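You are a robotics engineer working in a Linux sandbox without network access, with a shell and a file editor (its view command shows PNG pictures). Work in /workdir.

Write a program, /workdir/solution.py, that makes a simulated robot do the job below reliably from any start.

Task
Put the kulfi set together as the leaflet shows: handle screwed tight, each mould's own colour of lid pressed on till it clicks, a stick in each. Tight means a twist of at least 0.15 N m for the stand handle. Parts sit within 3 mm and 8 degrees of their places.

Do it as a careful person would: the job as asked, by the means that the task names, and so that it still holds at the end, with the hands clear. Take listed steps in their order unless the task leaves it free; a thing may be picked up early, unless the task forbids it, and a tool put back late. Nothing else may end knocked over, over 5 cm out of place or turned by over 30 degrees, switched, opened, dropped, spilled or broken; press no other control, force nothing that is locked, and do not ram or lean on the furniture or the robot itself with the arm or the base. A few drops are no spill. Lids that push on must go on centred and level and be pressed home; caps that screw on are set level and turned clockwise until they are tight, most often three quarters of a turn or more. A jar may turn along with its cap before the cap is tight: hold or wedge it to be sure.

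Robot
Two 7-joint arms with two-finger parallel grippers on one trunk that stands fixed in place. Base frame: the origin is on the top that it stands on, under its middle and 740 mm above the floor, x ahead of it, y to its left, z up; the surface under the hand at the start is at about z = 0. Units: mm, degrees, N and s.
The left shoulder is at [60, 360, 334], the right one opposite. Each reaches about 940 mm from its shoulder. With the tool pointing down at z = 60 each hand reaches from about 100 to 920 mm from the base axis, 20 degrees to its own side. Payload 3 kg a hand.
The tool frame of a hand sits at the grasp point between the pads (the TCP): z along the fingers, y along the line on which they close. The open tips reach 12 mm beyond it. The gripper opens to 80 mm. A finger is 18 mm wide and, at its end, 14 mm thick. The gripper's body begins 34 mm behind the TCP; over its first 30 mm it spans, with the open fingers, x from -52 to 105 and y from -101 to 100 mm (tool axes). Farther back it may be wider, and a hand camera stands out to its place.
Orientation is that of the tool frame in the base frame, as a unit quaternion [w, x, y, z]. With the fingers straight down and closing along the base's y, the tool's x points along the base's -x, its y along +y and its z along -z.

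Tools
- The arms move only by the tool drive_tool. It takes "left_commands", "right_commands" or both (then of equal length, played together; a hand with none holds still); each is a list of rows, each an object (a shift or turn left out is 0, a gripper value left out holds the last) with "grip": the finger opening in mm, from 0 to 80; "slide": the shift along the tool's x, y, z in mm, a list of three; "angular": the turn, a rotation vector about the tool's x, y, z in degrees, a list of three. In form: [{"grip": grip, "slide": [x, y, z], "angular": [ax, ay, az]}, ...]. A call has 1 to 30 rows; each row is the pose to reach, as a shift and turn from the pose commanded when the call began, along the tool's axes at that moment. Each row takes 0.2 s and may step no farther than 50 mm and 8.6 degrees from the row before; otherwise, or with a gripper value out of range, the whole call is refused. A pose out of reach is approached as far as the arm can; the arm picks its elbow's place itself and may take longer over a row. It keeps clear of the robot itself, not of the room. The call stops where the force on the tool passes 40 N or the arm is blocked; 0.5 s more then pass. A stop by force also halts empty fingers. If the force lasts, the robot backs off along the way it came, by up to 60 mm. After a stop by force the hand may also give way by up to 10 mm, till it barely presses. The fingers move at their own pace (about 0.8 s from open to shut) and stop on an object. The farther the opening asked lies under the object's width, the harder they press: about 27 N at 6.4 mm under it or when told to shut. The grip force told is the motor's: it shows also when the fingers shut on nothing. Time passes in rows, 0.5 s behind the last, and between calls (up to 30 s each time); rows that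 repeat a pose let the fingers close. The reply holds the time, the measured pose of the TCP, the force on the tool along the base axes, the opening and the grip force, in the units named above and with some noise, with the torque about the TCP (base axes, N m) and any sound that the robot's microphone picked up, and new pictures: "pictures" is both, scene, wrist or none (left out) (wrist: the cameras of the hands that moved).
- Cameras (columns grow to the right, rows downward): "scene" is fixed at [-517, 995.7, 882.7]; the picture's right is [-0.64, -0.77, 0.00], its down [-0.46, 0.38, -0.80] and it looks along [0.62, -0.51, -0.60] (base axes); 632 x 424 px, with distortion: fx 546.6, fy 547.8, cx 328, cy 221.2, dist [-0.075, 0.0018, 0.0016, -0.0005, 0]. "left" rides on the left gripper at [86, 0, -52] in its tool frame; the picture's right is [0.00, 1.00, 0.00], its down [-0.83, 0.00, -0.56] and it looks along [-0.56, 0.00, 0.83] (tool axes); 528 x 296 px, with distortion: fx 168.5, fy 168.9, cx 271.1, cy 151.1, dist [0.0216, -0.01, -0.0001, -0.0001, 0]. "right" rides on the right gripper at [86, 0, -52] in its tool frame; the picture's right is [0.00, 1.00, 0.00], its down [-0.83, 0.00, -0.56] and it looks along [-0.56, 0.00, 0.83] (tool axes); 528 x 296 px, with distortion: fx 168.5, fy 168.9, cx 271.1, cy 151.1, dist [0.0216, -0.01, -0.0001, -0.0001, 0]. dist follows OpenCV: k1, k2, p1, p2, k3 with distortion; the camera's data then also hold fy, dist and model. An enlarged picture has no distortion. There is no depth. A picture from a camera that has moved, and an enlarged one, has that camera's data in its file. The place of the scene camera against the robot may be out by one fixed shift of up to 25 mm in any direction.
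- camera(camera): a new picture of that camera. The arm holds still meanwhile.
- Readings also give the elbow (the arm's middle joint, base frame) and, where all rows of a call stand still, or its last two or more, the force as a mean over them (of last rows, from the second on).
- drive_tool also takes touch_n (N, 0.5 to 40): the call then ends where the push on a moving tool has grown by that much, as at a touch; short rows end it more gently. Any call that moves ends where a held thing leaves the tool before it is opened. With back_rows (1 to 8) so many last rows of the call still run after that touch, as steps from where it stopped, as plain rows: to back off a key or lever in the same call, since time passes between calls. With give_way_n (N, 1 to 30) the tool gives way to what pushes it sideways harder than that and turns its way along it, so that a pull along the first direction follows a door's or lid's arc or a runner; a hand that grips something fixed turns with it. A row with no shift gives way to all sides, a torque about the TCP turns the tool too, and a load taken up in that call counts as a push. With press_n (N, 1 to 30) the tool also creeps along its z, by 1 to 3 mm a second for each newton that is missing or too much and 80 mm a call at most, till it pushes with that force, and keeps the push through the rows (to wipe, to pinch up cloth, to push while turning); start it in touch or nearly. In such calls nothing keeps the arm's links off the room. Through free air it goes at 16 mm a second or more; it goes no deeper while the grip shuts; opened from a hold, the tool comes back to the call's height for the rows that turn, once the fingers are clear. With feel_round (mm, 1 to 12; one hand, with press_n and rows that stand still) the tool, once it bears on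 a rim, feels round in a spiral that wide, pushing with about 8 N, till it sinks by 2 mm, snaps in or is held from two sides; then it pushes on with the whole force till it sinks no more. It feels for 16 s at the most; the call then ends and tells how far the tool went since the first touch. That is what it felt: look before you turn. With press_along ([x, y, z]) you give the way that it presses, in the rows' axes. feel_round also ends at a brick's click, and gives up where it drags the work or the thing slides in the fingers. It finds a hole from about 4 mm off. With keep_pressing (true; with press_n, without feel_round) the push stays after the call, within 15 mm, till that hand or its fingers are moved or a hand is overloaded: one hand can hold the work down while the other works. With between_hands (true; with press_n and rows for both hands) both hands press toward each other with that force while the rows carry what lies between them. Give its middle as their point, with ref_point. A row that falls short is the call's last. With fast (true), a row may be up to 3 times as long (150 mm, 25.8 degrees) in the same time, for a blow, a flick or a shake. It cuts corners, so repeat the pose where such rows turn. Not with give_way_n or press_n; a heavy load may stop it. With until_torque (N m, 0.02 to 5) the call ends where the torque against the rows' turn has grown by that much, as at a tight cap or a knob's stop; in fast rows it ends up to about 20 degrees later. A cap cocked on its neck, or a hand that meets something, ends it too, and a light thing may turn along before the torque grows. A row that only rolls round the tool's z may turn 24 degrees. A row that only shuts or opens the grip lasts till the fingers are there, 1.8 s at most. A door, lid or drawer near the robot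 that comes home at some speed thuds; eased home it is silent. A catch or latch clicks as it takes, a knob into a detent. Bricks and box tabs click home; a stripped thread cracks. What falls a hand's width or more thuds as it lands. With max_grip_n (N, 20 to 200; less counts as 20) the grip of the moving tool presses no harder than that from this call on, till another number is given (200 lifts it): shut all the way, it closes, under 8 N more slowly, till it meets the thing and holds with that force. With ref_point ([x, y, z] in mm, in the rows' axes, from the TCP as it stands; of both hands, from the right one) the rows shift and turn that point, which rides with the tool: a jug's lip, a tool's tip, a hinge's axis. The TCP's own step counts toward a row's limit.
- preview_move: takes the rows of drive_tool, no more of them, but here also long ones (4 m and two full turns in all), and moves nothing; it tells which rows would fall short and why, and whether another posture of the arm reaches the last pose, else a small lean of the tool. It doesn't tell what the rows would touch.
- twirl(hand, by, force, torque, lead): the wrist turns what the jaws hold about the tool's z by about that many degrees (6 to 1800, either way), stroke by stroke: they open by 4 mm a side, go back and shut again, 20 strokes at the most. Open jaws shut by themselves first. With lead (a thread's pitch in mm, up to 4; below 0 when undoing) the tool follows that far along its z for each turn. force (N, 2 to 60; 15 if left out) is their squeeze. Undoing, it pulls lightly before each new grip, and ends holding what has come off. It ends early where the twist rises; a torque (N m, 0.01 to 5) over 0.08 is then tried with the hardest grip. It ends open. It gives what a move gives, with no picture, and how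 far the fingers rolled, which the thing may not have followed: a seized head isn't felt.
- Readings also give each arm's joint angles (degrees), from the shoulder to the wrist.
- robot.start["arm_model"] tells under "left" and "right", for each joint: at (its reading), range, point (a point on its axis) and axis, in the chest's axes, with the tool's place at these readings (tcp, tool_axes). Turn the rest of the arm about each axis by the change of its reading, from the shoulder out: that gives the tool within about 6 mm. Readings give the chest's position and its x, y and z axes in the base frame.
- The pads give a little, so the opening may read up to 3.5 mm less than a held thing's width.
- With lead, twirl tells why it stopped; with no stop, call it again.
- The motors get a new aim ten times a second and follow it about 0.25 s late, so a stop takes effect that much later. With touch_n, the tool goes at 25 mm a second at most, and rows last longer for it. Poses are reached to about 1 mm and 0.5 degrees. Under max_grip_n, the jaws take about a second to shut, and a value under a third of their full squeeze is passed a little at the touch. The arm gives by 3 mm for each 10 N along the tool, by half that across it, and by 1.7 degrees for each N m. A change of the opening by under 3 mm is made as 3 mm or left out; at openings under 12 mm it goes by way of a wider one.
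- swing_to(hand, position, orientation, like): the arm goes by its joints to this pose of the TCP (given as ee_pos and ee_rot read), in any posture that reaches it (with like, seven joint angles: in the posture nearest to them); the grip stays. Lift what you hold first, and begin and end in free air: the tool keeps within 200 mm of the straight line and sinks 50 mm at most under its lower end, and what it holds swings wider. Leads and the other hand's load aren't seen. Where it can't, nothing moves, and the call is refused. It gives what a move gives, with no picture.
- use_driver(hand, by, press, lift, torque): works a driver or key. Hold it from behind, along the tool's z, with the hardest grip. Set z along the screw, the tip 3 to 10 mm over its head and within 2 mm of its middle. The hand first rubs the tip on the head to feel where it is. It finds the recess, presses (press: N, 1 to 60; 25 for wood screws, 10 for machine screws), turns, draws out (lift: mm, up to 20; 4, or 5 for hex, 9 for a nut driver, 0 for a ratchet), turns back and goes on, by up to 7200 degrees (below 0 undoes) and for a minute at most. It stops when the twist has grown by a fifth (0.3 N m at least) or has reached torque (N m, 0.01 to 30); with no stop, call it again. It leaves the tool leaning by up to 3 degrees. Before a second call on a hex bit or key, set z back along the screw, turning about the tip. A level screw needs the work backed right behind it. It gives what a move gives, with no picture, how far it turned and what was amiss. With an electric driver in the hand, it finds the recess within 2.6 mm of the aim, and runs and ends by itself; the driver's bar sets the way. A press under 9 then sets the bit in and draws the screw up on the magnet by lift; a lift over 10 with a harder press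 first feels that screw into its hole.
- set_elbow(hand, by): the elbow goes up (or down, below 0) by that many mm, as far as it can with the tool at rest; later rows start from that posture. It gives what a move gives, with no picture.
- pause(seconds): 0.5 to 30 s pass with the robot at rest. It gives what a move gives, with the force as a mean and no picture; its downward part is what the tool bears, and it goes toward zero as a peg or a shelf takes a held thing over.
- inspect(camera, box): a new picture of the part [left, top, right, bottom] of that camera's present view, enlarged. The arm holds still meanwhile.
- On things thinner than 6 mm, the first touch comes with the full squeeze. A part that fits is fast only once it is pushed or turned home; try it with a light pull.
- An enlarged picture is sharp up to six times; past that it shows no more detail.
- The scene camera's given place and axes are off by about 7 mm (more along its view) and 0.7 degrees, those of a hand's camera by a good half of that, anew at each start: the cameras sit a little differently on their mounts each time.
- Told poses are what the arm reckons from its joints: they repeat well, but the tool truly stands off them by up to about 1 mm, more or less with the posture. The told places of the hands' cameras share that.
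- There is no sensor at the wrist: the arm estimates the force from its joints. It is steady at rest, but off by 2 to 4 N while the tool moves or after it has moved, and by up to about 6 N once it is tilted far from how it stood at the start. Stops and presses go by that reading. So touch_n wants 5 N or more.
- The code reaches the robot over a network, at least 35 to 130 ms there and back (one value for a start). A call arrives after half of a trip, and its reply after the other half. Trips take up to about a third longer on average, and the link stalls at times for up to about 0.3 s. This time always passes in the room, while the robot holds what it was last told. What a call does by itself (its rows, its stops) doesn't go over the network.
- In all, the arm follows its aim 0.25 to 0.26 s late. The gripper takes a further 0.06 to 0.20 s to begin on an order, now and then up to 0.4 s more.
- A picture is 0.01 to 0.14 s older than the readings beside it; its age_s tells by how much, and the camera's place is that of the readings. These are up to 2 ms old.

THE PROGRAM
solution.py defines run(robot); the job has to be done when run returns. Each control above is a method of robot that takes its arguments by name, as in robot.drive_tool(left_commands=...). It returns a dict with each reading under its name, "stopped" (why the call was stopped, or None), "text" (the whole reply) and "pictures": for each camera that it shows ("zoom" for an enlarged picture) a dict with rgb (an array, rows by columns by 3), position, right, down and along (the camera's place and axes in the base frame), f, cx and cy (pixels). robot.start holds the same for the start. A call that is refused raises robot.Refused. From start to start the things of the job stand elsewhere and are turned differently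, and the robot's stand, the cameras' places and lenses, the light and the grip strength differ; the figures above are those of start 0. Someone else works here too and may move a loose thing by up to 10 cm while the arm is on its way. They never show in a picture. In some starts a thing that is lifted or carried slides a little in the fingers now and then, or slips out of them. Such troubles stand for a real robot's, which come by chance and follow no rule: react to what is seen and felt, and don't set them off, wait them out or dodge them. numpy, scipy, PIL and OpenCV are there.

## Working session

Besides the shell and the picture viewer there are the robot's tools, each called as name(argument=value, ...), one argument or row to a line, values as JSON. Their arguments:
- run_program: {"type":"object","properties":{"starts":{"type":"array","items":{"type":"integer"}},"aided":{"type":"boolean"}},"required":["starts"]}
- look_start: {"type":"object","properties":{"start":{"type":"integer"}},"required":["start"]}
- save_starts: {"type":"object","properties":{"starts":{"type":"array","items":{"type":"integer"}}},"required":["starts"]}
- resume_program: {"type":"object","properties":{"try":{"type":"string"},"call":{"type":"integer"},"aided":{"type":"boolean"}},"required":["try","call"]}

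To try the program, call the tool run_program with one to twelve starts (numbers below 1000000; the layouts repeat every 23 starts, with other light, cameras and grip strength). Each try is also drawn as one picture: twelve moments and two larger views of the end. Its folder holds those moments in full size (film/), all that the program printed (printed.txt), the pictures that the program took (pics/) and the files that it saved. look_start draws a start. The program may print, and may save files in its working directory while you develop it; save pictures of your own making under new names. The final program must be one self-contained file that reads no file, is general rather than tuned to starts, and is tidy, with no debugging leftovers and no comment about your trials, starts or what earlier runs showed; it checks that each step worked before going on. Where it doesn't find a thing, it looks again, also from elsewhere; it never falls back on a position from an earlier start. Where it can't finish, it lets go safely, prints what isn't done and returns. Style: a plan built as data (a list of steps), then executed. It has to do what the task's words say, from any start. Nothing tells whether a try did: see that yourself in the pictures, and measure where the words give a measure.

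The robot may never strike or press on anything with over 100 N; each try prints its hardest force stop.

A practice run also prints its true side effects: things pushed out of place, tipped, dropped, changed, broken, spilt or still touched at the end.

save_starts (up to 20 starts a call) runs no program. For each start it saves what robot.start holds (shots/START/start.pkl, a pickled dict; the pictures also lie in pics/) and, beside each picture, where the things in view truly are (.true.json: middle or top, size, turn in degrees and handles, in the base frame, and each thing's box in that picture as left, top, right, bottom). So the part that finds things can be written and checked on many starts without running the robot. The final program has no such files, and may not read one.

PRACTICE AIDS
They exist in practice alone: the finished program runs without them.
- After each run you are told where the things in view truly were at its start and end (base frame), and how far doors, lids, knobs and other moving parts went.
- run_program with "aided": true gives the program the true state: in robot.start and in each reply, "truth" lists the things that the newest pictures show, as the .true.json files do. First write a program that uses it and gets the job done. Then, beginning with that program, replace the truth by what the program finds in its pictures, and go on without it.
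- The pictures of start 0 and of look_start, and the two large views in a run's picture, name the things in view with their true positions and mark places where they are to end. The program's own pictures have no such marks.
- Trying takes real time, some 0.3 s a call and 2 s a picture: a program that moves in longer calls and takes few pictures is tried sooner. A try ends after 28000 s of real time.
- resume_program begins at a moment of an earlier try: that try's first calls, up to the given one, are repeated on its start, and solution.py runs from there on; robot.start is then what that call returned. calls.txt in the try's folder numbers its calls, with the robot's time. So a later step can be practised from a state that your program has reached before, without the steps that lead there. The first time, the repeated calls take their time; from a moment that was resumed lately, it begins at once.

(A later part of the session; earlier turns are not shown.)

```bash
cd /workdir && cat src/b_vision.py
```

```text
# --------------------------------------------------------------------------------------- vision

LIKELY, SURE = 0.25, 0.25  # the least likeness of a good guess, and the least quality of a good fit
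EMPTY = 0.25  # a hole of a lower shade than this has no stick in it


class View:
    """A picture of the hand's camera, with the hand as it was when the picture was taken."""

    def __init__(self, picture, mount, in_hand, gap, table=None):
        self.picture, self.gap, self.table = picture, round(gap), table
        self.told = np.eye(4)
        self.told[:3] = np.transpose([picture[key] for key in ('right', 'down', 'along', 'position')])
        self.camera, self.hand = self.told @ mount, self.told @ inv(in_hand)
        self.size = np.array(picture['rgb'].shape[1::-1])

    def image(self):
        return cv2.GaussianBlur(self.picture['rgb'].astype(np.float32), (0, 0), 0.7)

    def colours(self):
        return colour_maps(self.image, self.table)

    def free(self):
        """The part of the picture that the hand leaves free."""
        u, v = np.meshgrid(*(np.arange(4, side, 8) for side in self.size))
        free = self.in_sight(self.eye + 240 * self.rays(u.ravel(), v.ravel())).reshape(u.shape)
        return cv2.resize(cv2.erode(free.astype(np.float32), None), self.size.tolist())

    @property
    def eye(self):
        return self.camera[:3, 3]

    def rays(self, u, v):
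        lens = self.picture
        return unit(np.stack([u - lens['cx'], v - lens['cy'], lens['f'] + 0 * u], -1)) @ self.camera[:3, :3].T

    def project(self, points):
        x, y, z = np.moveaxis(moved(inv(self.camera), points), -1, 0)
        x, y, lens = x / np.maximum(z, 1), y / np.maximum(z, 1), self.picture
        if 'dist' in lens:
            r2 = np.minimum(x * x + y * y, 4)
            stretch = 1 + r2 * (lens['dist'][0] + r2 * lens['dist'][1])
            x, y = x * stretch, y * stretch
        pixels = np.stack([lens['f'] * x + lens['cx'], lens.get('fy', lens['f']) * y + lens['cy']], -1)
        return np.where(z[..., None] > 1, pixels, -10)

    def shows(self, points):
        pixels = self.project(points)
        return ((pixels > 3) & (pixels < self.size - 4)).all(-1)

    def sample(self, points, image, border=cv2.BORDER_CONSTANT):
        """The image's values at a 2-D array of points."""
        return cv2.remap(image, self.project(points).astype(np.float32), None, cv2.INTER_LINEAR, borderMode=border)

    def tinted(self, points, colour):
        """The picture's colours at the points, and a weight that is 1 where they match the given one."""
        image = np.dstack([self.image, self.colours[..., COLOURS.index(colour)]])
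        values = self.sample(points, image, cv2.BORDER_REPLICATE)
        return values[..., :3], 0.3 + 0.7 * values[..., 3]

    def in_sight(self, points, owners=(), others=()):
        """Which points are not hidden by the hand, by the things that they lie on, or by others."""
        span = norm(self.eye - points, axis=1, keepdims=True)
        steps = np.minimum(np.r_[1:6, 7:span.max():3], span - 20)
        rays = points[:, None] + steps[..., None] * unit(self.eye - points)[:, None]
        clear = distance_to(fingers(self.gap) + PALM[:1], moved(inv(self.hand), rays)) > 1.5
        clear &= distance_to(owners, rays) > -0.3
        for other in others:
            if other.distance(rays[::4, ::4]).min() < 20:
                clear &= other.distance(rays) > 1.2
        return clear.all(1)

    def shade(self, stick):
        """The brightness at the mouth of a stick's hole against that round it; not a number if it is hidden."""
        mouth = moved(stick.T, 33 * UP)
        if not (self.shows(mouth) and self.in_sight(mouth[None]).all()):
            return np.nan
        circles = mouth + np.multiply.outer((1.5, 10), direction(np.arange(0, 360, 30)))
        inner, outer = np.median(self.sample(circles, self.image).mean(-1), 1)
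        return inner / (outer + 1)

    def outline(self, thing, others):
        """The visible edge points of a thing, and for each the direction across its edge."""
        points, tangents = thing.edges(self.eye)
        keep = self.shows(points) & self.in_sight(points, [thing], others)
        return points[keep], unit(np.cross(tangents, self.eye - points))[keep]

    def contrast(self, points, normals, colour):
        """How much of an edge of that colour the picture has at each point (0 to 1)."""
        (left, left_weight), (right, right_weight) = (self.tinted(points + s * normals, colour) for s in (-0.9, 0.9))
        difference = norm(left - right, axis=-1)
        return difference / (difference + 15) * np.maximum(left_weight, right_weight)

    def snap(self, points, normals, colour, reach):
        """How far along each normal the picture has its edge, and how sure that is (0 to 1)."""
        step = 0.1
        offsets = np.arange(-reach - 1, reach + 1.01, step)
        colours, weights = self.tinted(points[:, None] + offsets[:, None] * normals[:, None], colour)
        slope = norm(gaussian_filter1d(colours, 0.25 / step, axis=1, order=1), axis=2) / step
        peak = slope[:, 10:-10].argmax(1) + 10
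        before, top, after = (slope[np.arange(len(peak)), peak + k] for k in (-1, 0, 1))
        fraction = np.clip((before - after) / np.minimum(before - 2 * top + after, -1e-6) / 2, -1, 1)
        faint = 6 if colour == 'black' else 12
        sure = top ** 2 / (top ** 2 + faint ** 2) * (top >= np.maximum(before, after)) * weights.max(1)
        return offsets[peak] + step * fraction, sure


def fit(views, thing, others, frame, search, spread):
    """The pose near the thing's at which its edges lie on the pictures', led by the share of edges that do.

    `search` and `spread` each hold three shifts along and three turns about the axes of `frame`:
    how far to search, and how far the thing is likely to be off.
    """
    def outlines(by):
        trial = Thing(thing.kind, frame @ pose(by[:3], by[3:]) @ inv(frame) @ thing.T)
        found = [(view, *view.outline(trial, others)) for view in views]
        return trial.T, [outline for outline in found if len(outline[1]) >= 12]

    def in_frame(found):
        _, points, normals = zip(*found)
        return moved(inv(frame), np.concatenate(points)), np.concatenate(normals) @ frame[:3, :3]

    _, seen = outlines(np.zeros(6))
    if not seen:
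        return 0.0, thing.T
    levers = [1, 1, 1] + [np.radians(norm(np.cross(e, in_frame(seen)[0]), axis=1).max()) for e in np.eye(3)]
    ranges = [np.linspace(-s, s, 2 * int(np.ceil(s * lever / 1.5)) + 1) for s, lever in zip(search, levers)]
    trials = np.array(list(itertools.product(*ranges)))
    scores = []
    for batch in np.array_split(trials, len(trials) // 2000 + 1):
        shifts, score = frame @ pose(batch[:, :3], batch[:, 3:]) @ inv(frame), 0
        for view, points, normals in seen:
            few = slice(None, None, len(points) // 150 + 1)
            score += view.contrast(moved(shifts, points[few]), normals[few], thing.colour).mean(1) / len(seen)
        scores.append(score)
    doubt = 0.004 * norm(trials / spread, axis=1)
    by = trials[(np.concatenate(scores) - doubt).argmax()]

    for reach in (1.2, 0.8, 0.6):
        _, seen = outlines(by)
        if not seen:
            return 0.0, thing.T
        offsets, sure = np.hstack([view.snap(points, normals, thing.colour, reach) for view, points, normals in seen])
        points, normals = in_frame(seen)
        slopes = np.c_[normals, np.radians(np.cross(points - by[:3], normals))]
        stiffness, change = 1 / np.square(spread), np.zeros(6)
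        for _ in range(6):
            misfit = offsets - slopes @ change
            weights = sure / (1 + (misfit / (reach / 3)) ** 2) * 600 / len(points)
            change = np.linalg.solve(slopes.T * weights @ slopes + np.diag(stiffness),
                                     slopes.T * weights @ offsets - stiffness * by)
        by = by + change
    quality = (sure * (abs(offsets - slopes @ change) < 0.35)).mean()
    return quality, frame @ pose(by[:3], by[3:]) @ inv(frame) @ thing.T


def solve_mount(sightings):
    """The camera's offset from its told pose, and the misfit left, from (view, pose) pairs of one standing holder."""
    seen = []
    for view, T in sightings:
        points, normals = view.outline(Thing('holder', T), [])
        offsets, sure = view.snap(points, normals, 'white', 0.6)
        rays = points + offsets[:, None] * normals - view.eye
        planes = unit(np.cross(rays, np.cross(normals, rays))) @ view.camera[:3, :3]
        seen.append((view.told, moved(inv(T), points), planes * sure[:, None]))

    def misfit(x):
        mount, T = pose(x[:3], x[3:6]), sightings[0][1] @ pose(x[6:9], x[9:])
        gaps = [(moved(inv(told @ mount) @ T, points) * planes).sum(1) for told, points, planes in seen]
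        return np.concatenate(gaps + [0.05 * x[:3], 0.3 * x[3:6], np.full(10, 0.15 * T[2, 3])])

    result = least_squares(misfit, np.zeros(12), loss='soft_l1', f_scale=0.2)
    return pose(result.x[:3], result.x[3:6]), np.quantile(abs(result.fun), 0.9)


COLOURS = ('pink', 'green', 'yellow', 'white', 'black', 'wood', 'table')


def colour_maps(image, table):
    """How well each pixel matches each of COLOURS (0 to 1), judged against the table's colour."""
    red, green, blue = np.moveaxis(np.log((image + 8) / (table + 8)), -1, 0)
    u, v, light = red - green, blue - green, (red + green + blue) / 3
    pink, yellow = ramp(u + v, 0.12, 0.24), ramp(0.25 * light - v, 0.27, 0.38) * ramp(u, -0.4, -0.25)
    plain = ramp(abs(u + v), 0.22, 0.12)
    maps = [pink, ramp(u, -0.3, -0.5) * ramp(u + v, -0.3, -0.5), yellow,
            ramp(v - u, 0.16, 0.28) * ramp(light, -0.1, 0.2) * plain,
            ramp(light, 0.15, -0.1) * ramp(v - u - 0.4 * light, 0.26, 0.38) * plain,
            ramp(0.4 * light - v, 0.1, 0.2) * ramp(u, -0.2, -0.12) * (1 - yellow),
            ramp(abs(u), 0.16, 0.1) * ramp(abs(v - 0.2 * light), 0.14, 0.08)]
    return np.stack(maps, -1).astype(np.float32)


class Overview:
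    """Wide pictures merged into level layers of colour, in which the things are looked for."""
    CELL = 3.0
    X, Y = np.meshgrid(np.arange(-300, 900, CELL), np.arange(-450, 1000, CELL), indexing='ij')

    def __init__(self, views):
        self.views = views
        floor = self.points(0)[150:290:4, 120:390:4]
        self.table = np.median(np.concatenate([view.sample(floor, view.image)[view.shows(floor)] for view in views]), 0)
        for view in views:
            view.table = self.table
        self.maps = [np.dstack([view.colours * view.free[..., None], view.free]) for view in views]
        self.layer, self.bare = functools.lru_cache(None)(self.layer), functools.lru_cache(None)(self.bare)

    def points(self, z):
        return np.stack([self.X, self.Y, z + 0 * self.X], -1)

    def layer(self, z):
        points = self.points(z)
        total = sum(np.dstack([view.sample(points, maps[..., :4].copy()), view.sample(points, maps[..., 4:].copy())])
                    for view, maps in zip(self.views, self.maps))
        return dict(zip(COLOURS, np.moveaxis(total[..., :-1] / (total[..., -1:] + 0.3), -1, 0).copy()))

    def match(self, thing, heights):
        """For each cell, how well the thing would fit there: its colour inside it, and none around it."""
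        cells = int(norm(thing.shape.bounds, axis=1).max() / self.CELL) + 6
        x, y = self.CELL * np.mgrid[-cells:cells + 1, -cells:cells + 1]
        score = 0
        for z in heights:
            inside = thing.distance(np.stack([x, y, z + 0 * x], -1)) < 0
            gap = self.CELL * cv2.distanceTransform((~inside).astype(np.uint8), cv2.DIST_L2, 5)
            around = (gap > 3.5) & (gap < 13)
            kernel = (inside / inside.sum() - around / around.sum()).astype(np.float32)
            score = score + cv2.filter2D(self.layer(z)[thing.colour], -1, kernel)
        return score / len(heights)

    def likeness(self, thing):
        """How well the thing's silhouette is filled with its colour, and its surround is not (0 to 1)."""
        total = seen = 0
        for view, maps in zip(self.views, self.maps):
            skin = thing.skin
            u, v = view.project(skin[view.shows(skin)]).round().astype(int).T
            inside = np.zeros(maps.shape[:2], np.uint8)
            inside[v, u] = 1
            inside = cv2.morphologyEx(inside, cv2.MORPH_CLOSE, None)
            around = cv2.dilate(inside, None, iterations=4) > cv2.dilate(inside, None)
            if len(u) > 0.7 * len(skin) and maps[v, u, -1].mean() > 0.7:
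                colour = maps[..., COLOURS.index(thing.colour)]
                total += colour[inside > 0].mean() * (1 - colour[around].mean()) ** 2
                seen += 1
        return total / (seen + 0.2)

    def guesses(self, kind, colour, stances, heights, taken):
        """The few places, clear of what is `taken`, where such a thing fits best; each with its likeness."""
        scores = np.array([self.match(Thing(kind, T, colour), heights) for T in stances])
        best = scores.max(0) * (self.bare(150) > 0.25)
        found = []
        for _ in range(40):
            i, j = np.unravel_index(best.argmax(), best.shape)
            if len(found) == 8 or best[i, j] < 0.12:
                break
            thing = Thing(kind, pose((self.X[i, j], self.Y[i, j], 0)) @ stances[scores[:, i, j].argmax()], colour)
            if not overlaps(thing, taken):
                found.append((self.likeness(thing), thing))
            best[np.hypot(self.X - self.X[i, j], self.Y - self.Y[i, j]) < 25] = 0
        return found

    def bare(self, radius):
        """For each cell, the share of bare table within `radius` of it."""
        kernel = disc(radius / self.CELL).astype(np.float32)
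        return cv2.filter2D(self.layer(2)['table'], -1, kernel / kernel.sum())

    def inset(self):
        """For each cell, how far it lies inside the part of the table that is surely clear of its edge."""
        hull = cv2.convexHull(np.argwhere(self.bare(90) > 0.8)[:, ::-1].astype(np.int32))
        inside = cv2.fillConvexPoly(np.zeros(self.X.shape, np.uint8), hull, 1)
        return self.CELL * cv2.distanceTransform(inside, cv2.DIST_L2, 5)

    def on_table(self, points):
        cells = ((points[:, :2] - (self.X[0, 0], self.Y[0, 0])) / self.CELL).astype(int)
        return self.bare(150)[tuple(np.clip(cells, 0, np.array(self.X.shape) - 1).T)] > 0.25


class Hunt:
    """Looks for a part in any pose: the one in which its colour fills its outline in all views, and no more."""

    def __init__(self, kind, colour, views, others):
        self.kind, self.colour, self.others = kind, colour, others
        self.random, shape = np.random.default_rng(0), SHAPES[kind]
        self.centre, skin = pose(shape.bounds.mean(0)), shape.skin[:60]
        probes = np.concatenate([skin + depth * shape.outward(skin) for depth in (-1.5, 3)])
        self.probes = moved(inv(self.centre), probes)
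        self.evidence = [self.weigh(view) for view in views]

    def weigh(self, view):
        """For each pixel: how far off the known things are, the match of colour, the way to unexplained colour."""
        depth, explained = np.full(view.size[::-1], 2000, np.float32), np.zeros(view.size[::-1], np.float32)
        for thing in self.others:
            skin = thing.skin[view.shows(thing.skin)]
            u, v = view.project(skin).round().astype(int).T
            np.minimum.at(depth, (v, u), norm(skin - view.eye, axis=1).astype(np.float32))
            if thing.colour in (self.colour, None):
                explained[v, u] = 1
        scale = view.picture['f'] / view.eye[2]
        depth = cv2.erode(depth, None, iterations=int(np.ceil(1.3 * scale))) * (view.free > 0.5)
        explained = cv2.dilate(explained, None, iterations=int(np.ceil(3 * scale))) + (view.free < 0.5)
        match = view.colours[..., COLOURS.index(self.colour)] * np.where(explained, 0.7, 1)
        way = cv2.distanceTransform((match < 0.75).astype(np.uint8), cv2.DIST_L2, 3).clip(0, 999) / scale
        return view, np.dstack([depth, match, way]).astype(np.float32)

    def scores(self, frames, blur):
        points, total = moved(frames, self.probes), 0
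        for view, maps in self.evidence:
            depth, match, way = np.moveaxis(view.sample(points, maps), -1, 0)
            match = np.maximum(match, np.exp(-way / blur))
            inside, around = np.split(np.where(norm(points - view.eye, axis=-1) > depth + 4, 0.6, match), 2, axis=1)
            total += 2 * inside.mean(1) - around.mean(1)
        return total / len(self.evidence) + 0.03 * np.minimum(points[:, :60, 2].min(1), 0)

    def seeds(self, count, allowed):
        """Frames turned any way, on the rays through unexplained colour; half of them near the table."""
        places = []
        for view, maps in self.evidence:
            v, u = np.nonzero(maps[..., 1] > 0.75)
            if len(u):
                rays = view.rays(*self.random.choice(np.c_[u, v], 4 * count).T)
                heights = self.random.uniform(0, self.random.choice((22, 150), len(rays)))
                points = view.eye + rays * ((heights - view.eye[2]) / np.minimum(rays[:, 2], -0.1))[:, None]
                places += list(points[allowed(points)][:count // len(self.evidence)])
        places = np.reshape(places, (-1, 3))
        return pose(places, Rotation.random(len(places), self.random).as_rotvec(degrees=True))

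    def has_room(self, thing):
        """Whether the thing could be there. Only the block is solid; the other things may hold part of it."""
        blocks = [other for other in self.others if other.kind == 'block']
        return distance_to(self.others, thing.middle) > -2 and np.min(distance_to(blocks, thing.skin)) > -5

    def guesses(self, allowed):
        """The few poses that fit best, as things, from places for which `allowed` holds."""
        frames = self.seeds(5000, allowed)
        if not len(frames):
            return []
        scores, lever = self.scores(frames, 10), np.radians(norm(self.probes, axis=1).max())
        for k, step in enumerate(np.geomspace(14, 0.6, 20)):
            frames = frames[np.argsort(-scores)[:max(24, 120 - 12 * k)]]
            noise = step * self.random.normal(size=(24, 6)) * self.random.random((24, 1))
            noise[0] = 0
            trials = frames[:, None] @ pose(noise[:, :3], noise[:, 3:] / lever)
            scores = self.scores(trials.reshape(-1, 4, 4), 0.7 * step).reshape(len(frames), -1)
            frames, scores = trials[np.arange(len(frames)), scores.argmax(1)], scores.max(1)
        found = []
        for k in np.argsort(-scores):
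            thing = Thing(self.kind, frames[k] @ inv(self.centre), self.colour)
            alike = any(thing.resembles(other) and abs(thing.T[:3, 2] @ other.T[:3, 2]) > 0.94 for other in found)
            if scores[k] > max(0.72, scores.max() - 0.2) and not alike and self.has_room(thing):
                found.append(thing)
        return found[:4]


def identify(guess, views, others):
    """The part as it truly lies, from enlarged pictures of where it is guessed to be; None if they don't show it."""
    if not views:
        return None
    kind, colour, shape = guess.kind, guess.colour, guess.shape
    hunted = Hunt(kind, colour, views, others).guesses(lambda points: norm(points - guess.middle, axis=1) < 80)
    trials = [guess.T] + [thing.T @ end for thing in hunted for end in shape.stances[:1 if kind == 'stick' else 3:2]]
    turn, twist, centre = 300 / max(shape.bounds.max(), 40), 4 * (kind == 'holder'), pose(shape.height / 2 * UP)
    quality, T = max((fit(views, Thing(kind, T, colour), others, T @ centre, (1.5, 1.5, 3, turn, turn, twist),
                          (3, 3, 3, turn, turn, twist + 0.01)) for T in trials), key=lambda result: result[0])
    thing = Thing(kind, T, colour)
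    rest_on_table(thing)
    return thing if quality >= (0.46 if kind == 'stick' else SURE) else None  # any straight edge fits half a stick
```

```bash
cd /workdir && cat src/c_arm.py
```

```text
# -------------------------------------------------------------------------------------- the arm

def hand_pose(place, yaw, roll=0.0, tilt=0.0):
    """The fingers point down; with a tilt above zero, the camera's side of the hand is lifted."""
    return pose(place) @ spin(yaw) @ spin(roll, AHEAD) @ spin(180 + tilt, LEFT)


def polar(T):
    """Azimuth, radius and height about the shoulder; then yaw against the azimuth, roll and tilt."""
    out, (x_up, y_up, z_up) = T[..., :3, 3] - SHOULDER, T[..., 2, :3].T
    yaw = wrapped(bearing(T[..., :3, 1]) - 90 - bearing(out), -45)
    roll, tilt = np.degrees([np.arctan2(y_up, np.hypot(x_up, z_up)), np.arctan2(x_up, -z_up)])
    return np.stack([bearing(out), norm(out[..., :2], axis=-1), T[..., 2, 3], yaw, roll, tilt], -1)


def from_polar(course):
    azimuth, radius, height, yaw, roll, tilt = np.transpose(course)
    place = SHOULDER * (1, 1, 0) + radius[..., None] * direction(azimuth)
    return raised(hand_pose(place, azimuth + yaw, roll, tilt), height)


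def eased(steps):
    """Shares of a way that takes so many full steps, with a gentle start and stop."""
    count = int(np.ceil(steps)) + 2
    speeds = np.minimum(np.minimum(np.arange(count) + 1, count - np.arange(count)), 3)
    return np.cumsum(speeds) / speeds.sum()


def effort(poses, step=42.0):
    """The rows that it takes to get to each pose of a finely drawn path."""
    shifts = norm(np.diff(poses[:, :3, 3], axis=0), axis=1)
    turns = np.degrees(norm(np.diff(poses[:, :3, :3], axis=0), axis=(1, 2)) / np.sqrt(2))
    return np.r_[0, np.cumsum(np.maximum(shifts / step, turns / 7.5) + 1e-6)]


def paced(poses, step=42.0):
    """The poses, one a row, that follow a finely drawn path."""
    rows = effort(poses, step)
    wanted = rows[-1] * eased(rows[-1])
    return list(from_polar(np.transpose([np.interp(wanted, rows, column) for column in polar(poses).T])))


def sweep(start, end, step=42.0):
    """Poses from start to end, in an arc about the shoulder."""
    return paced(from_polar(np.linspace(polar(start), polar(end), 30)), step)


def handy(T):
    """Whether the fingers point downward enough for the arm to work so."""
    roll, tilt = polar(T).T[4:]
    return (abs(roll) < 28) & (-55 < tilt) & (tilt < 68)


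def behind_pole(T):
    """Whether the hand's body has gone past the gap between the arm's foot and the pole."""
    return bearing(T[..., :3, 3] - 150 * T[..., :3, 2] - SHOULDER) < bearing(-SHOULDER)


def leeway(T):
    """Roughly how far the elbow and the wrist's roll are from their limits; below zero if past them."""
    axis = T[..., :3, 2]
    heel = T[..., :3, 3] - 207 * axis
    to_elbow = SHOULDER + 300 * UP - heel
    wrist = heel + 88 * unit(to_elbow - (to_elbow * axis).sum(-1, keepdims=True) * axis)
    roll = wrapped(bearing(T[..., :3, 1]) - 90 - bearing(heel - SHOULDER), -45)
    span = norm(wrist - SHOULDER, axis=-1)
    return np.min([span - 218, 690 - span, 3 * (roll + 170), 3 * (80 - roll)], 0)


class Arm:
    """Drives one arm by absolute poses. `aim` is the pose commanded, `pose` the one measured."""

    def __init__(self, robot, side):
        self.robot, self.side, self.clicks = robot, side, 0
        self.load = self.hold = self.width = None  # what it carries, its pose in the hand, its width there
        self.read(robot.start)
        self.aim, self.adrift = self.pose, True
        self.lens, self.mount, self.table = robot.start['pictures'][side], np.eye(4), None
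        self.in_hand = inv(self.pose) @ View(self.lens, self.mount, np.eye(4), self.gap).told

    def read(self, reply):
        w, x, y, z = reply[f'{self.side}_ee_rot']
        self.pose = pose(reply[f'{self.side}_ee_pos'], Rotation.from_quat((x, y, z, w)).as_rotvec(degrees=True))
        self.gap, self.joints = reply[f'{self.side}_finger_gap'], reply[f'{self.side}_joint angles']
        self.twist, self.elbow = reply[f'{self.side}_wrist_torque'][2], reply[f'{self.side}_elbow'][2]
        self.clicks += 'snap' in reply.get('text', '')
        if self.load:
            self.load.T = self.pose @ self.hold
        return reply.get('stopped')

    def rows(self, path):
        rows, last = [], np.zeros(3)
        for T in path:
            step = inv(self.aim) @ T
            turn = Rotation.from_matrix(step[:3, :3]).as_rotvec(degrees=True)
            last = min(turn, turn - 360 * unit(turn), key=lambda option: norm(option - last))
            rows.append({'slide': step[:3, 3].tolist(), 'angular': last.tolist()})
        return rows

    def can_follow(self, path):
        rows = self.rows(path)[::-(len(path) // 30 + 1)][::-1]
        return 'fall short' not in self.robot.preview_move(**{f'{self.side}_commands': rows})['text']

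    def drive(self, path, **options):
        """Follow the poses, one a row. Returns why the arm stopped early, or None."""
        while len(path):
            rows = self.rows(path[:30])
            jumps = norm(np.diff([row['angular'] for row in rows], axis=0), axis=1) > 8.5
            rows = rows[:jumps.argmax() + 1] if jumps.any() else rows
            stopped = self.read(self.robot.drive_tool(**{f'{self.side}_commands': rows}, **options))
            self.aim, path = path[len(rows) - 1], path[len(rows):]
            if stopped or norm(self.aim[:3, 3] - self.pose[:3, 3]) > 12:
                self.aim, self.adrift = self.pose, True
                return stopped or 'fell short'
        return None

    def follow(self, path):
        stopped = self.drive(path)
        if stopped:
            raise Trouble(f'the arm stopped: {stopped}')

    def move(self, goal, step=42.0):
        self.follow(sweep(self.aim, goal, step))

    def push_down(self, goal, heights, force):
        """Go straight down through the heights over the goal till the force is felt. Returns the height reached."""
        stopped = self.drive(raised(goal, heights), touch_n=force)
        height = self.pose[2, 3] - goal[2, 3]
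        if stopped:
            self.aim = raised(goal, height)
        return height

    def descend(self, goal, entry, end):
        """Feel the way down to `end` mm over the goal; slowly at `entry`, where things meet, and near the end."""
        heights = [entry + 5]
        while heights[-1] > end:
            heights.append(max(end, heights[-1] - (4.5 if end + 18 < heights[-1] < entry - 6 else 1.5)))
        self.move(raised(goal, heights[0]), 20)
        return self.push_down(goal, heights, 7)

    def grip(self, gap, **options):
        """Returns why the fingers stopped early, or None."""
        stopped = self.read(self.robot.drive_tool(**{f'{self.side}_commands': [{'grip': gap}]}, **options))
        if stopped:
            self.aim, self.adrift = self.pose, True
        return stopped

    def holds(self, width):
        return -4.5 < self.gap - width < 2.5

    def swing(self, goal, joints):
        """Go by the joints, into the posture nearest to these angles."""
        x, y, z, w = Rotation.from_matrix(goal[:3, :3]).as_quat().tolist()
        stopped = self.read(self.robot.swing_to(hand=self.side, position=goal[:3, 3].tolist(), orientation=[w, x, y, z],
                                                like=[float(angle) for angle in joints]))
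        self.aim, self.adrift = self.pose if stopped else goal, bool(stopped)

    def settle(self):
        """Lift an elbow that has sagged, and undo what stops have left between the arm's own aim and ours."""
        if self.elbow < 570:
            self.read(self.robot.set_elbow(hand=self.side, by=150))
        if self.adrift or norm(self.aim[:3, 3] - self.pose[:3, 3]) > 1.5:
            self.swing(self.aim, self.joints)

    def view(self, picture):
        return View(picture, self.mount, self.in_hand, self.gap, self.table)

    def look(self):
        return self.view(self.robot.camera(camera=self.side)['pictures'][self.side])

    def look_at(self, things, margin=12):
        """An enlarged picture that holds the things."""
        wide = self.view(self.lens)
        wide.camera = self.pose @ self.in_hand @ self.mount
        pixels = wide.project(np.concatenate([thing.skin for thing in things]))
        low = np.clip(pixels.min(0) - margin, 0, wide.size - 50)
        high = np.clip(pixels.max(0) + margin, low + 50, wide.size)
        reply = self.robot.inspect(camera=self.side, box=[int(edge) for edge in (*low, *high)])
        return self.view(reply['pictures']['zoom'])


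# ------------------------------------------------------------------------------------- planning

# A pose that the hand can come down to, or to `rise` over it; `turn` tells which of a part's equal poses it serves.
Way = namedtuple('Way', 'cost T rise turn gap grip thing', defaults=[0, None, None, None, None])


def ranked(ways):
    return sorted(ways, key=lambda way: way.cost)


def varied(ways, failed):
    """The ways in their order, but for those much like an earlier one; those like a failed one come last."""
    def among(way, others):
        return any(norm((way.T - other.T) * (1, 1, 1, 0.01)) < 0.3 for other in others)

    taken, last = [], []
    for way in ways:
        if among(way, failed):
            last.append(way)
        elif not among(way, taken):
            taken.append(way)
            yield way
    yield from last


class Room:
    """A map of how high things stand, grown by several margins. It tells how low the hand may go."""
    CELL, CORNER, SIZE = 1.5, np.array([-300, -500]), np.array([900, 1070])
    MARGINS, PRICES = (1.5, 4.5, 9, 18), np.array([9, 4, 1.5, 0])

    def __init__(self, things):
        points, heights = np.concatenate([thing.skin for thing in things]), np.full(self.SIZE, -99, np.float32)
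        np.maximum.at(heights.ravel(), self.cells(points), points[:, 2].astype(np.float32))
        self.maps = [np.maximum(cv2.dilate(heights, disc(margin / self.CELL)) + margin, 1).ravel()
                     for margin in self.MARGINS]

    def cells(self, points):
        i, j = (np.clip((points[..., k] - self.CORNER[k]) / self.CELL, 0, self.SIZE[k] - 1).astype(int) for k in (0, 1))
        return i * self.SIZE[1] + j

    def floor(self, poses, skin):
        """For each margin and pose, how far the skin would have to be raised; below zero if it may be lowered."""
        points = moved(poses, skin)
        cells, heights = self.cells(points), points[..., 2].astype(np.float32)
        return np.array([(layer[cells] - heights).max(1) for layer in self.maps])

    def ways(self, frame, turns, hand, gap, slack, hover, sight):
        """Of the poses frame @ turns @ hand, those that can be had to within `slack`, the cheapest first.

        The hand comes straight down from `hover` over them, where its camera should see the point `sight`.
        """
        poses = frame @ turns @ hand
        yaw, roll, tilt = polar(poses).T[3:]
        reach = np.minimum(leeway(poses), leeway(raised(poses, hover)))
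        costs = np.maximum(0, 25 - reach) / 6 + abs(yaw + 10) / 80 + abs(roll) / 3 + abs(tilt) / 12
        costs += 4 * behind_pole(poses)
        keep = (reach >= 0) & handy(poses)
        slack, poses, turns, costs = (slack + 0 * costs)[keep], poses[keep], turns[keep], costs[keep]
        rises = np.maximum(self.floor(poses, hand_skin(round(gap))), 0)
        prices = np.where(rises <= slack, self.PRICES[:, None] + 4 * rises / (slack + 1), np.inf)
        lines = sight + np.linspace(0.15, 1, 40)[:, None] * (moved(raised(poses, hover), EYE[None]) - sight)
        costs += prices.min(0) + 5 * (self.maps[1][self.cells(lines)] > lines[..., 2]).any(1)
        rises = rises[prices.argmin(0), np.arange(len(poses))]
        return ranked(Way(*way, gap) for way in zip(costs, poses, rises, turns) if way[0] < np.inf)

    def route(self, start, goal, gap, load=None, sag=0):
        """The cheapest of several ways up, across and down, or None.

        A load (its skin in the tool's frame) is carried low, so that a slip does it no harm, with room to `sag`.
        The arm cuts corners, so the way stays level for a stretch before and after a thing, and is slow where tight.
        """
        a, b, t, laden = polar(start), polar(goal), np.linspace(0, 1, 60), load is not None
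        per_mm, hump = np.array([np.degrees(2 / (a[1] + b[1])), 1]), np.sin(np.pi * t)
        aside = unit(((b - a)[:2] / per_mm + (0.01, 0))[::-1] * (-1, 1)) * per_mm
        bulges = (0, 50, -50, 110, -110, 180, -180) if laden else (0, 110, -110)
        least, best = np.inf, None
        for bulge, turned in itertools.product(bulges, (t, ramp(t, 0, 0.5), ramp(t, 0.5, 1))):
            course = a + (b - a) * np.c_[t, t, 0 * t, turned, turned, turned]
            course[:, :2] += bulge * np.outer(hump, aside)
            if course[:, 1].min() < min(141, a[1], b[1]) - 1:
                continue
            level = from_polar(course)
            travel = 42 * effort(level)
            floors = np.maximum(self.floor(level, hand_skin(round(gap))),
                                self.floor(level, load) + sag if laden else (b[2] - a[2]) * t)
            floors[:, [0, -1]] = np.maximum(floors[:, [0, -1]], (0, b[2] - a[2]))
            drops = (1.0 if laden else 0.6) * np.maximum(0, abs(travel - travel[:, None]) - 30)
            for (price, step, floor), arch in itertools.product(zip((45, 15, 0), (14, 28, 42), floors[1:]), (0, 70, 140)):
                across = raised(level, (floor - drops).max(1) + arch * hump)
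                poses = np.array([start, *across, goal])
                heights = np.maximum(0, poses[1:, 2, 3] - min(a[2], b[2]))
                cost = price + np.diff(effort(poses)) @ (1 + laden * heights / 40)
                if cost < least and heights.max() < 380 and leeway(across[1:-1]).min() >= min(0, 1.2 * leeway(start)):
                    least, best, pace = cost, across, step
        if best is None:
            return None
        up, down = (sweep(*ends, 20 if laden else 42) if abs(ends[0][2, 3] - ends[1][2, 3]) > 0.5 else [ends[1]]
                    for ends in ((start, best[0]), (best[-1], goal)))
        return up + paced(best, pace) + down

    def routes(self, start, goal, *hand):
        """The direct route and, near the pole, one that passes high through the gap there; None for a blocked one."""
        yield self.route(start, goal, *hand)
        if min(polar(start)[0], polar(goal)[0]) < -60:
            first, last = (from_polar((-137 if behind_pole(T) else -62, 210, 335, np.clip(polar(T)[3], -135, 45), 0, 0))
                           for T in (start, goal))
            there, back = self.route(start, first, *hand), self.route(last, goal, *hand)
            yield there and back and there + sweep(first, last, 28) + back
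```

```bash
cd /workdir && sed -n 1,400p src/d_job.py
```

```text
# -------------------------------------------------------------------------------------- the job

class Grip:
    """A pose of the hand on a part. The fingertips must reach `depth` below the grasp point."""

    def __init__(self, T, width, depth, fits=False):
        self.T, self.width, self.depth, self.fits = T, width, depth, fits


def grips(height, width, tilts, fits=(), depth=8.5, yaw=0):
    """Grips across a part's axis, with the hand tilted against the part; `fits` are the tilts that can fit it."""
    return [Grip(hand_pose(height * UP, yaw, 0, tilt), width, depth, tilt in fits) for tilt in tilts]


FROM_ABOVE, FROM_BELOW = range(-99, 100, 9), [*range(-171, -116, 9), *range(117, 181, 9)]
FROM_ASIDE, ACROSS = [*range(-126, -53, 9), *range(54, 127, 9)], (-108, -90, -72, 72, 90, 108)
GRIPS = {
    'base': grips(44, 21, FROM_ABOVE),
    'holder': grips(20, 28, FROM_ABOVE, range(-36, 55), yaw=30),
    'handle': grips(82, 30, FROM_ABOVE, [0]) + grips(6, 27, FROM_BELOW) + grips(42, 12.2, ACROSS),
    'mould': grips(80, 37.5, range(-27, 28, 9), range(-27, 28)) + grips(84, 37.5, FROM_ABOVE, range(-36, 37))
    + grips(8, 28, FROM_BELOW) + grips(50, 34, ACROSS) + grips(20, 30, ACROSS),
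    'lid': grips(25, 13.6, [0], [0], 11) + grips(17, 43.8, FROM_ABOVE) + grips(-2, 43.8, FROM_BELOW)
    + [Grip(pose((20, 0, 6.5), (0, -90, 0)) @ spin(side), 13, 9) for side in (-90, 90)],
    'stick': grips(104, 6, range(-126, 127, 9), range(-54, 64), 1.8) + grips(70, 6, FROM_ASIDE, range(-54, 64), 1.8)
    + grips(119, 6, ACROSS, depth=1.8),
}
Part = namedtuple('Part', 'force hover entry rests slack drop sag', defaults=[0, 0, (-3, 2.5), 0, 4, 12])
PARTS = {  # the grip's force; how far over its place a part is measured, first meets anything, may come to rest,
    # and may be let go; how far over the table it may be let go; how far it may slide down in the fingers
    'base': Part(40),
    'holder': Part(40, 55, 30),
    'handle': Part(40, 50, 6),
    'mould': Part(20, 85, 42),
    'lid': Part(30, 45, 11, (-2, 5), drop=8, sag=8),
    'stick': Part(20, 125, 90, (-8, 38), slack=45, drop=16, sag=30),
}
SEARCHES = [  # the poses in which a thing may stand, and the heights at which it is looked for
    ('base', [pose()], [2]),
    ('holder', spin(np.arange(0, 60, 5)), [2]),
    ('block', spin(np.arange(0, 180, 3)), [37]),
    ('handle', [pose()], [8, 38, 80]),
    ('mould', [pose()], [8, 38, 80]),
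    ('lid', [pose()], [8]),
]
PATTERN = ('pink', 'green', 'yellow') * 2  # anticlockwise, from the seat on the leaflet's right
KIT = Counter([('base', 'white'), ('holder', 'white'), ('block', 'wood'), ('handle', 'black')]
              + [(kind, colour) for kind in ('mould', 'lid') for colour in PATTERN] + [('stick', 'wood')] * 6)
HOLDER_ON_BASE, HANDLE_ON_STUD, HANDLE_HOME, MOULD_ON_BASE, LID_ON_MOULD, STICK_IN_LID = 44, 70, 66, 6, 75, -71
STATIONS = [(70, 340, 320, 0, 0, 35), (30, 400, 320, 0, 0, 15), (5, 340, 320, 0, 0, 38),
            (-40, 400, 320, 0, 0, 15), (-62, 340, 320, 0, 0, 35), (-62, 340, 320, -70, 0, 20)]
MORE_STATIONS = [(-45, 500, 340, -30, 0, 20), (-25, 290, 300, 0, 0, 45), (0, 460, 360, 0, 0, 15),
                 (40, 290, 300, 0, 0, 45), (50, 480, 320, 0, 0, 15), (85, 330, 300, 0, 0, 35)]
# How a load may have moved in the fingers: the picture's margin, then the search and the spread of its fit.
SHIFTED = 12, (3, 1, 5, 0, 5, 0), (1.2, 0.4, 2, 0.6, 1.5, 0.01)
TWISTED = 12, (3, 1, 5, 0, 5, 3), (1.2, 0.4, 2, 0.4, 1.5, 3)
SWUNG = 60, (9, 0, 18, 0, 28, 0), (5, 0.4, 9, 2, 12, 0.01)
ROLLED = 25, (3, 1.5, 3, 12, 9, 0), (2, 1, 2, 5, 5, 0.01)
SKEWS = (-65, -45, -25, 25, 45, 65)
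NUDGES = [0 * AHEAD, AHEAD, -AHEAD, 0 * AHEAD, LEFT, -LEFT]
HOVER, PRESS = 60, 7
CLEAR_OF_ARM, EASY_REACH = (200, 220), (365, 385)  # the least and the wanted distance from the shoulder's axis
DETOUR = 20  # the cost of putting a part down and taking it anew


def posture(station):
    """Joint angles near those of the arm at ease at a station."""
    return [-station[0], -15, 0, 135, 0, 60 + station[5], station[3]]


def equal_turns(kind, step):
    """Turns that leave a part looking as it did."""
    turns = spin(np.arange(0, 360, 60 if kind == 'holder' else step))
    return np.r_[turns, turns @ SHAPES[kind].stances[2]] if kind == 'stick' else turns


def resting_poses(kind):
    """A part's stances, first the one from which it is taken to be fitted."""
    return SHAPES[kind].stances[1::-1] if kind == 'stick' else SHAPES[kind].stances


@functools.lru_cache(None)
def detours(kind, grip):
    """How often a part so held has to be put down and taken anew before it can be fitted."""
    if grip.fits:
        return 0
    for count, stance in enumerate(resting_poses(kind), 1):
        poses = stance @ equal_turns(kind, 30) @ grip.T
        lowest = moved(poses, hand_skin(round(grip.width + 7)))[..., 2].min(1)
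        if (handy(poses) & (lowest + PARTS[kind].drop > 1.5)).any():
            return count
    return 4


class Job:
    def __init__(self, robot):
        self.robot, self.arm = robot, Arm(robot, 'left')
        self.leaflet = self.block = self.overview = None
        self.stand = {}  # the base and what is fitted on it, by kind or by (kind, seat)
        self.loose = []
        self.leads = []  # where the part last handled came from and was to go
        self.last_way, self.failed_ways = None, []
        self.calibrated, self.turned = False, 0

    # ---- moving

    def things(self, but=()):
        known = FIXTURES + [self.leaflet, self.block, *self.stand.values(), *self.loose]
        return [thing for thing in known if thing and thing not in but]

    def sticks_in_block(self):
        return [thing for thing in self.loose if thing.kind == 'stick' and not thing.stray]

    def movables(self, but):
        return [thing for thing in self.loose if thing not in [but, *self.sticks_in_block()]]

    def go(self, ways, hover=0):
        """Go over the first of the ways that the arm can both get over and come down to, and return it."""
        arm, room = self.arm, Room(self.things())
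        load = (moved(arm.hold, arm.load.shape.skin[:500]), PARTS[arm.load.kind].sag) if arm.load else ()
        for way in itertools.islice(varied(ways, self.failed_ways), 30):
            for path in room.routes(arm.aim, raised(way.T, max(hover, way.rise)), arm.gap, *load):
                if path and arm.can_follow(path + [raised(way.T, way.rise)]):
                    self.last_way = way
                    arm.follow(path)
                    arm.settle()
                    return way
        raise NoWay('there is no way there')

    def open_to(self, gap):
        if abs(self.arm.gap - gap) > 3 and self.arm.grip(gap):
            raise Trouble('the fingers met something')

    def look_over(self, target, distance, yaws=(0, -30, 30, -60, 60, -90), tilts=(0, 15, 30, 45)):
        """Put the camera at a distance from the target, facing it."""
        room, turns, ways = Room(self.things()), spin(bearing(target - SHOULDER) + np.array(yaws)), []
        for tilt in tilts:
            T = hand_pose((0, 0, 0), 0, 0, tilt)
            T = pose(-moved(T @ self.arm.in_hand, np.array([0, -0.1, 1]) * distance)) @ T
            ways += room.ways(pose(target), turns, T, 80, 90, 0, target + 25 * UP)
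        self.go(ranked(ways))
        self.open_to(80)

    # ---- taking stock

    def look_round(self, stations):
        """Wide pictures from the stations. A twisted posture is undone there; an arm that is stuck swings free."""
        arm, views = self.arm, []
        for station in sorted(stations, reverse=polar(arm.aim)[0] > 0):
            with contextlib.suppress(NoWay):
                self.go([Way(0, from_polar(station))])
                self.open_to(80)
                if abs(arm.joints[2]) > 45:
                    arm.swing(arm.aim, posture(station))
                views.append(arm.look())
        if not views:
            nearest = min(stations, key=lambda station: norm((from_polar(station) - arm.aim)[:3, 3]))
            arm.swing(from_polar(nearest), posture(nearest))
            raise Trouble('the arm could not look round')
        return views

    def survey(self):
        """Look round from above and take stock; look again from elsewhere if anything is missing."""
        views, decoys = [], []
        for stations in (STATIONS, MORE_STATIONS):
            views += self.look_round(stations)
            self.overview = Overview(views)
            self.arm.table = self.overview.table
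            if self.calibrated:
                self.check_stock()
                self.search(decoys)
            else:
                self.take_stock()
            if not self.missing():
                return

    def missing(self):
        return KIT - Counter((thing.kind, thing.colour) for thing in self.things())

    def standing_guesses(self):
        """Where in the overview the missing things may stand, the likeliest first."""
        guesses = [guess for kind, stances, heights in SEARCHES for colour in COLOURS if self.missing()[kind, colour]
                   for guess in self.overview.guesses(kind, colour, stances, heights, self.things())]
        return [thing for likeness, thing in sorted(guesses, key=lambda guess: -guess[0]) if likeness >= LIKELY]

    def take_stock(self):
        """Find the things in the overview, as they were laid out."""
        self.block, self.stand, self.loose = None, {}, []
        feet = self.overview.guesses('leaflet foot', 'white', spin(np.arange(-90, 91, 3)), [2], FIXTURES)
        self.leaflet = Thing('leaflet', feet[0][1].T) if feet else None
        for thing in self.standing_guesses():
            if not self.missing()[thing.kind, thing.colour] or overlaps(thing, self.things()):
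                continue
            if thing.kind == 'base':
                self.stand['base'] = thing
            elif thing.kind == 'block':
                self.block = thing
                self.loose += [Thing('stick', thing.T @ hole, 'wood') for hole in BLOCK_HOLES]
            else:
                self.loose.append(thing)

    def track(self, lead, group, height):
        """Follow things that stand together, if the overview has their lead at another place."""
        stances = pose(lead.place[2] * UP) @ spin(lead.heading + np.arange(-25, 26, 5))
        heights = [lead.place[2] + height]
        guesses = self.overview.guesses(lead.kind, lead.colour, stances, heights, FIXTURES + [self.leaflet])
        for likeness, guess in guesses[:1]:
            if norm(guess.place - lead.place) > 8 and likeness > self.overview.likeness(lead) + 0.15:
                shift = guess.T @ inv(lead.T)
                for thing in group:
                    thing.T = shift @ thing.T

    def check_stock(self):
        """Follow the stand and the block if they were moved; forget the parts that no longer stand where they did."""
        self.track(self.stand.get('holder', self.stand['base']), self.stand.values(), 2)
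        sticks = self.sticks_in_block()
        self.track(self.block, [self.block, *sticks], 37)
        self.loose = [thing for thing in self.loose
                      if thing in sticks or not thing.stands or self.overview.likeness(thing) >= LIKELY]

    def search(self, decoys):
        """Examine the places where the missing parts may be, till they are found. `decoys` are known to be false."""
        def within_reach(points):
            radius = norm((points - SHOULDER)[:, :2], axis=1)
            return (radius < 800) & (self.leaflet.distance(points) > 0) & self.overview.on_table(points)

        def guesses():
            for kind, colour in self.missing():
                for _ in range(self.missing()[kind, colour]):
                    yield from Hunt(kind, colour, self.overview.views, self.things()).guesses(within_reach)
            yield from self.leads
            yield from self.standing_guesses()

        if self.missing()['stick', 'wood']:
            self.look_in_block()
        for guess in guesses():
            if self.missing()[guess.kind, guess.colour] and not any(map(guess.resembles, decoys + self.things())):
                found = identify(guess, self.views_of(guess), self.things())
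                if found and not any(map(found.resembles, self.things())):
                    found.stray = True
                    self.loose.append(found)
                else:
                    decoys.append(guess)

    def views_of(self, thing):
        """Enlarged pictures of a thing's place from several sides."""
        views = []
        for yaws in ((70, 50, 30), (0, -20, 20), (-70, -50, -90), (-150, -125)):
            with contextlib.suppress(Trouble):
                self.look_over(thing.middle, 210, yaws)
                views.append(self.arm.look_at([thing], 25))
        return views

    def look_in_block(self):
        """Take stock of sticks that have slid back into their holes."""
        views = list(filter(self.measure_block, self.views_of(self.block)))
        for stick in (Thing('stick', T, 'wood') for T in self.block.T @ BLOCK_HOLES):
            shades = np.array([view.shade(stick) for view in views])
            if (shades > EMPTY).any() and not (shades < EMPTY).any() and not any(map(stick.resembles, self.loose)):
                self.loose.append(stick)

    # ---- measuring

    def measure(self, view, thing, search, spread, frame=None):
        """Fit a thing to a picture; it stays where it was if the picture doesn't show it."""
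        others = [other for other in self.things() + [self.arm.load] if other and other is not thing]
        quality, T = fit([view], thing, others, pose(thing.middle) if frame is None else frame, search, spread)
        if quality >= SURE:
            thing.T = T
        return quality >= SURE

    def measure_resting(self, view, thing, reach, turn):
        return self.measure(view, thing, (reach, reach, 0, 0, 0, turn), (reach, reach, 0.4, 0.02, 0.02, turn + 0.01))

    def measure_group(self, view, lead, group, reach, turn):
        """Measure a resting thing, and move the rest of its group along with it."""
        before, seen = lead.T, self.measure_resting(view, lead, reach, turn)
        for thing in group:
            if thing is not lead:
                thing.T = lead.T @ inv(before) @ thing.T
        return seen

    def measure_block(self, view):
        return self.measure_group(view, self.block, self.sticks_in_block(), 12, 4)

    def measure_stand(self, view, reach, turn):
        if not self.measure_group(view, self.stand.get('holder', self.stand['base']), self.stand.values(), reach, turn):
            raise Trouble('the stand is not where it was')

    def glance_at_stand(self):
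        self.measure_stand(self.arm.look_at([self.stand.get('holder', self.stand['base'])]), 6, 4)

    def look_over_stand(self):
        """Measure the base and the holder on it from above."""
        base, holder = self.stand['base'], self.stand.get('holder')
        self.look_over((holder or base).place, 190)
        self.measure_stand(self.arm.look_at([base, holder or base]), 12, 8 if holder else 30)

    def check_load(self):
        arm = self.arm
        if not arm.holds(arm.width):
            lost, arm.load = arm.load, None
            raise Trouble(f'the {lost} is not in the fingers')

    def measure_load(self):
        """Find how the load sits in the fingers now, as far as the camera shows it; it may have slid or swung."""
        arm, thing = self.arm, self.arm.load
        frame = arm.pose @ spin(np.degrees(np.arctan2(arm.hold[0, 2], arm.hold[2, 2])), LEFT)

        def refit(*searches):
            trial = Thing(thing.kind, thing.T, thing.colour)
            for margin, search, spread in searches:
                self.check_load()
                quality, trial.T = fit([arm.look_at([trial], margin)], trial, self.things(), frame, search, spread)
            return quality, trial.T

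        if thing.kind == 'stick':  # it is seen end on, and sliding along itself does not move its tip off the hole
            return self.check_load()
        best = refit(TWISTED if thing.kind == 'holder' else SHIFTED)
        if best[0] < 0.55:
            other = refit(SWUNG, ROLLED, SHIFTED)
            best = other if other[0] > max(best[0] + 0.1, 0.4) else best
        if best[0] > 0.6 * SURE:
            thing.T, arm.hold = best[1], inv(arm.pose) @ best[1]

    # ---- handling

    def grasps(self, thing, but=(), skews=(0,)):
        """The ways to take hold of a thing, the cheapest first. Fingers that shut on it askew turn it their way."""
        others, turns, ways = self.things(but=[thing, *but]), equal_turns(thing.kind, 12), []
        room = Room(others)
        if thing.kind != 'holder':
            turns = spin(bearing(thing.T[2])) @ turns
        for skew, (rank, grip) in itertools.product(skews, enumerate(GRIPS[thing.kind])):
            poses = thing.T @ turns @ grip.T
            pivots = inv(thing.T) @ pose(poses[:, :3, 3])
            gap = (grip.width + 18 * abs(direction(skew)[1])) / direction(skew)[0] + 12
            slack = abs(poses[:, 2, :3]) @ (9, 0, 11.5) - grip.depth
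            for way in room.ways(thing.T, pivots @ spin(skew) @ inv(pivots) @ turns, grip.T, gap, slack, HOVER,
                                 thing.middle) if gap < 80 else ():
                if not skew or distance_to(others, moved(thing.T @ way.turn, thing.shape.skin[:80])).min() > 0:
                    ways.append(way._replace(cost=way.cost + rank / 15 + abs(skew) / 9, grip=grip, thing=thing))
        return ranked(ways)

    @staticmethod
    def placings(room, kind, hold, width, target, slack=None):
        """The ways to bring a part, so held, to the target, the cheapest first."""
        part = PARTS[kind]
        return room.ways(target, equal_turns(kind, 6), inv(hold), width + 7, part.slack if slack is None else slack,
                         part.hover, target[:3, 3] + (part.entry + 5) * UP)

    def take_hold(self, ways, measure):
        """Go over a thing, measure it, feel the way down and shut the fingers on it. Returns the way taken."""
        arm, way = self.arm, self.go(ways, HOVER)
        thing, width = way.thing, way.grip.width
        self.open_to(way.gap)
        measure(thing)
        goal = raised(thing.T @ way.turn @ way.grip.T, way.rise)
        height = arm.descend(goal, min(50, thing.skin[:, 2].max() + 15 - goal[2, 3]), -1.5)
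        if height > 3:
            raise Trouble(f'the fingers met something over the {thing}')
        arm.follow([raised(goal, height + 1.2)] * 2)
        if arm.grip(0, max_grip_n=PARTS[thing.kind].force) or not arm.holds(width):
            raise Trouble(f'the fingers missed the {thing}')
        return way

    def let_go(self, gap, rise=HOVER):
        self.arm.load = None
        self.arm.grip(gap)
        self.arm.move(raised(self.arm.aim, rise))

    def pick(self, ways):
        """Take up a loose part. It is forgotten as soon as the hand is over it, to be found anew if this fails."""
        arm = self.arm

        def measure(thing):
            view = arm.look_at([thing], 20)
            if thing in self.sticks_in_block():
                seen = self.measure_block(view) and not view.shade(thing) < EMPTY
            else:
                seen = self.measure_resting(view, thing, 12, 0 if thing.stands and thing.kind != 'holder' else 6)
                self.leads = self.leads[:1] + [Thing(thing.kind, thing.T, thing.colour)]
            self.loose.remove(thing)
            if not seen:
                raise Trouble(f'the {thing} is not where it was')

        way = self.take_hold(ways, measure)
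        arm.load, arm.width, arm.hold = way.thing, way.grip.width, inv(arm.pose) @ way.thing.T @ way.turn
        arm.hold[1, 3] = inv(way.grip.T)[1, 3]
        arm.move(raised(arm.aim, 55 if way.thing.kind == 'stick' else 20), 12)
        self.check_load()
        return way

    def free_spots(self, near, size, avoid):
        """Places on the bare table, in easy reach and well clear of things."""
        points = self.overview.points(2)[::3, ::3]
        radius = norm((points - SHOULDER)[..., :2], axis=-1)
        room = np.minimum(distance_to(self.things(), points), self.leaflet.distance(points) - 40)
        for place in avoid:
            room = np.minimum(room, norm((points - place)[..., :2], axis=-1) - 86)
```

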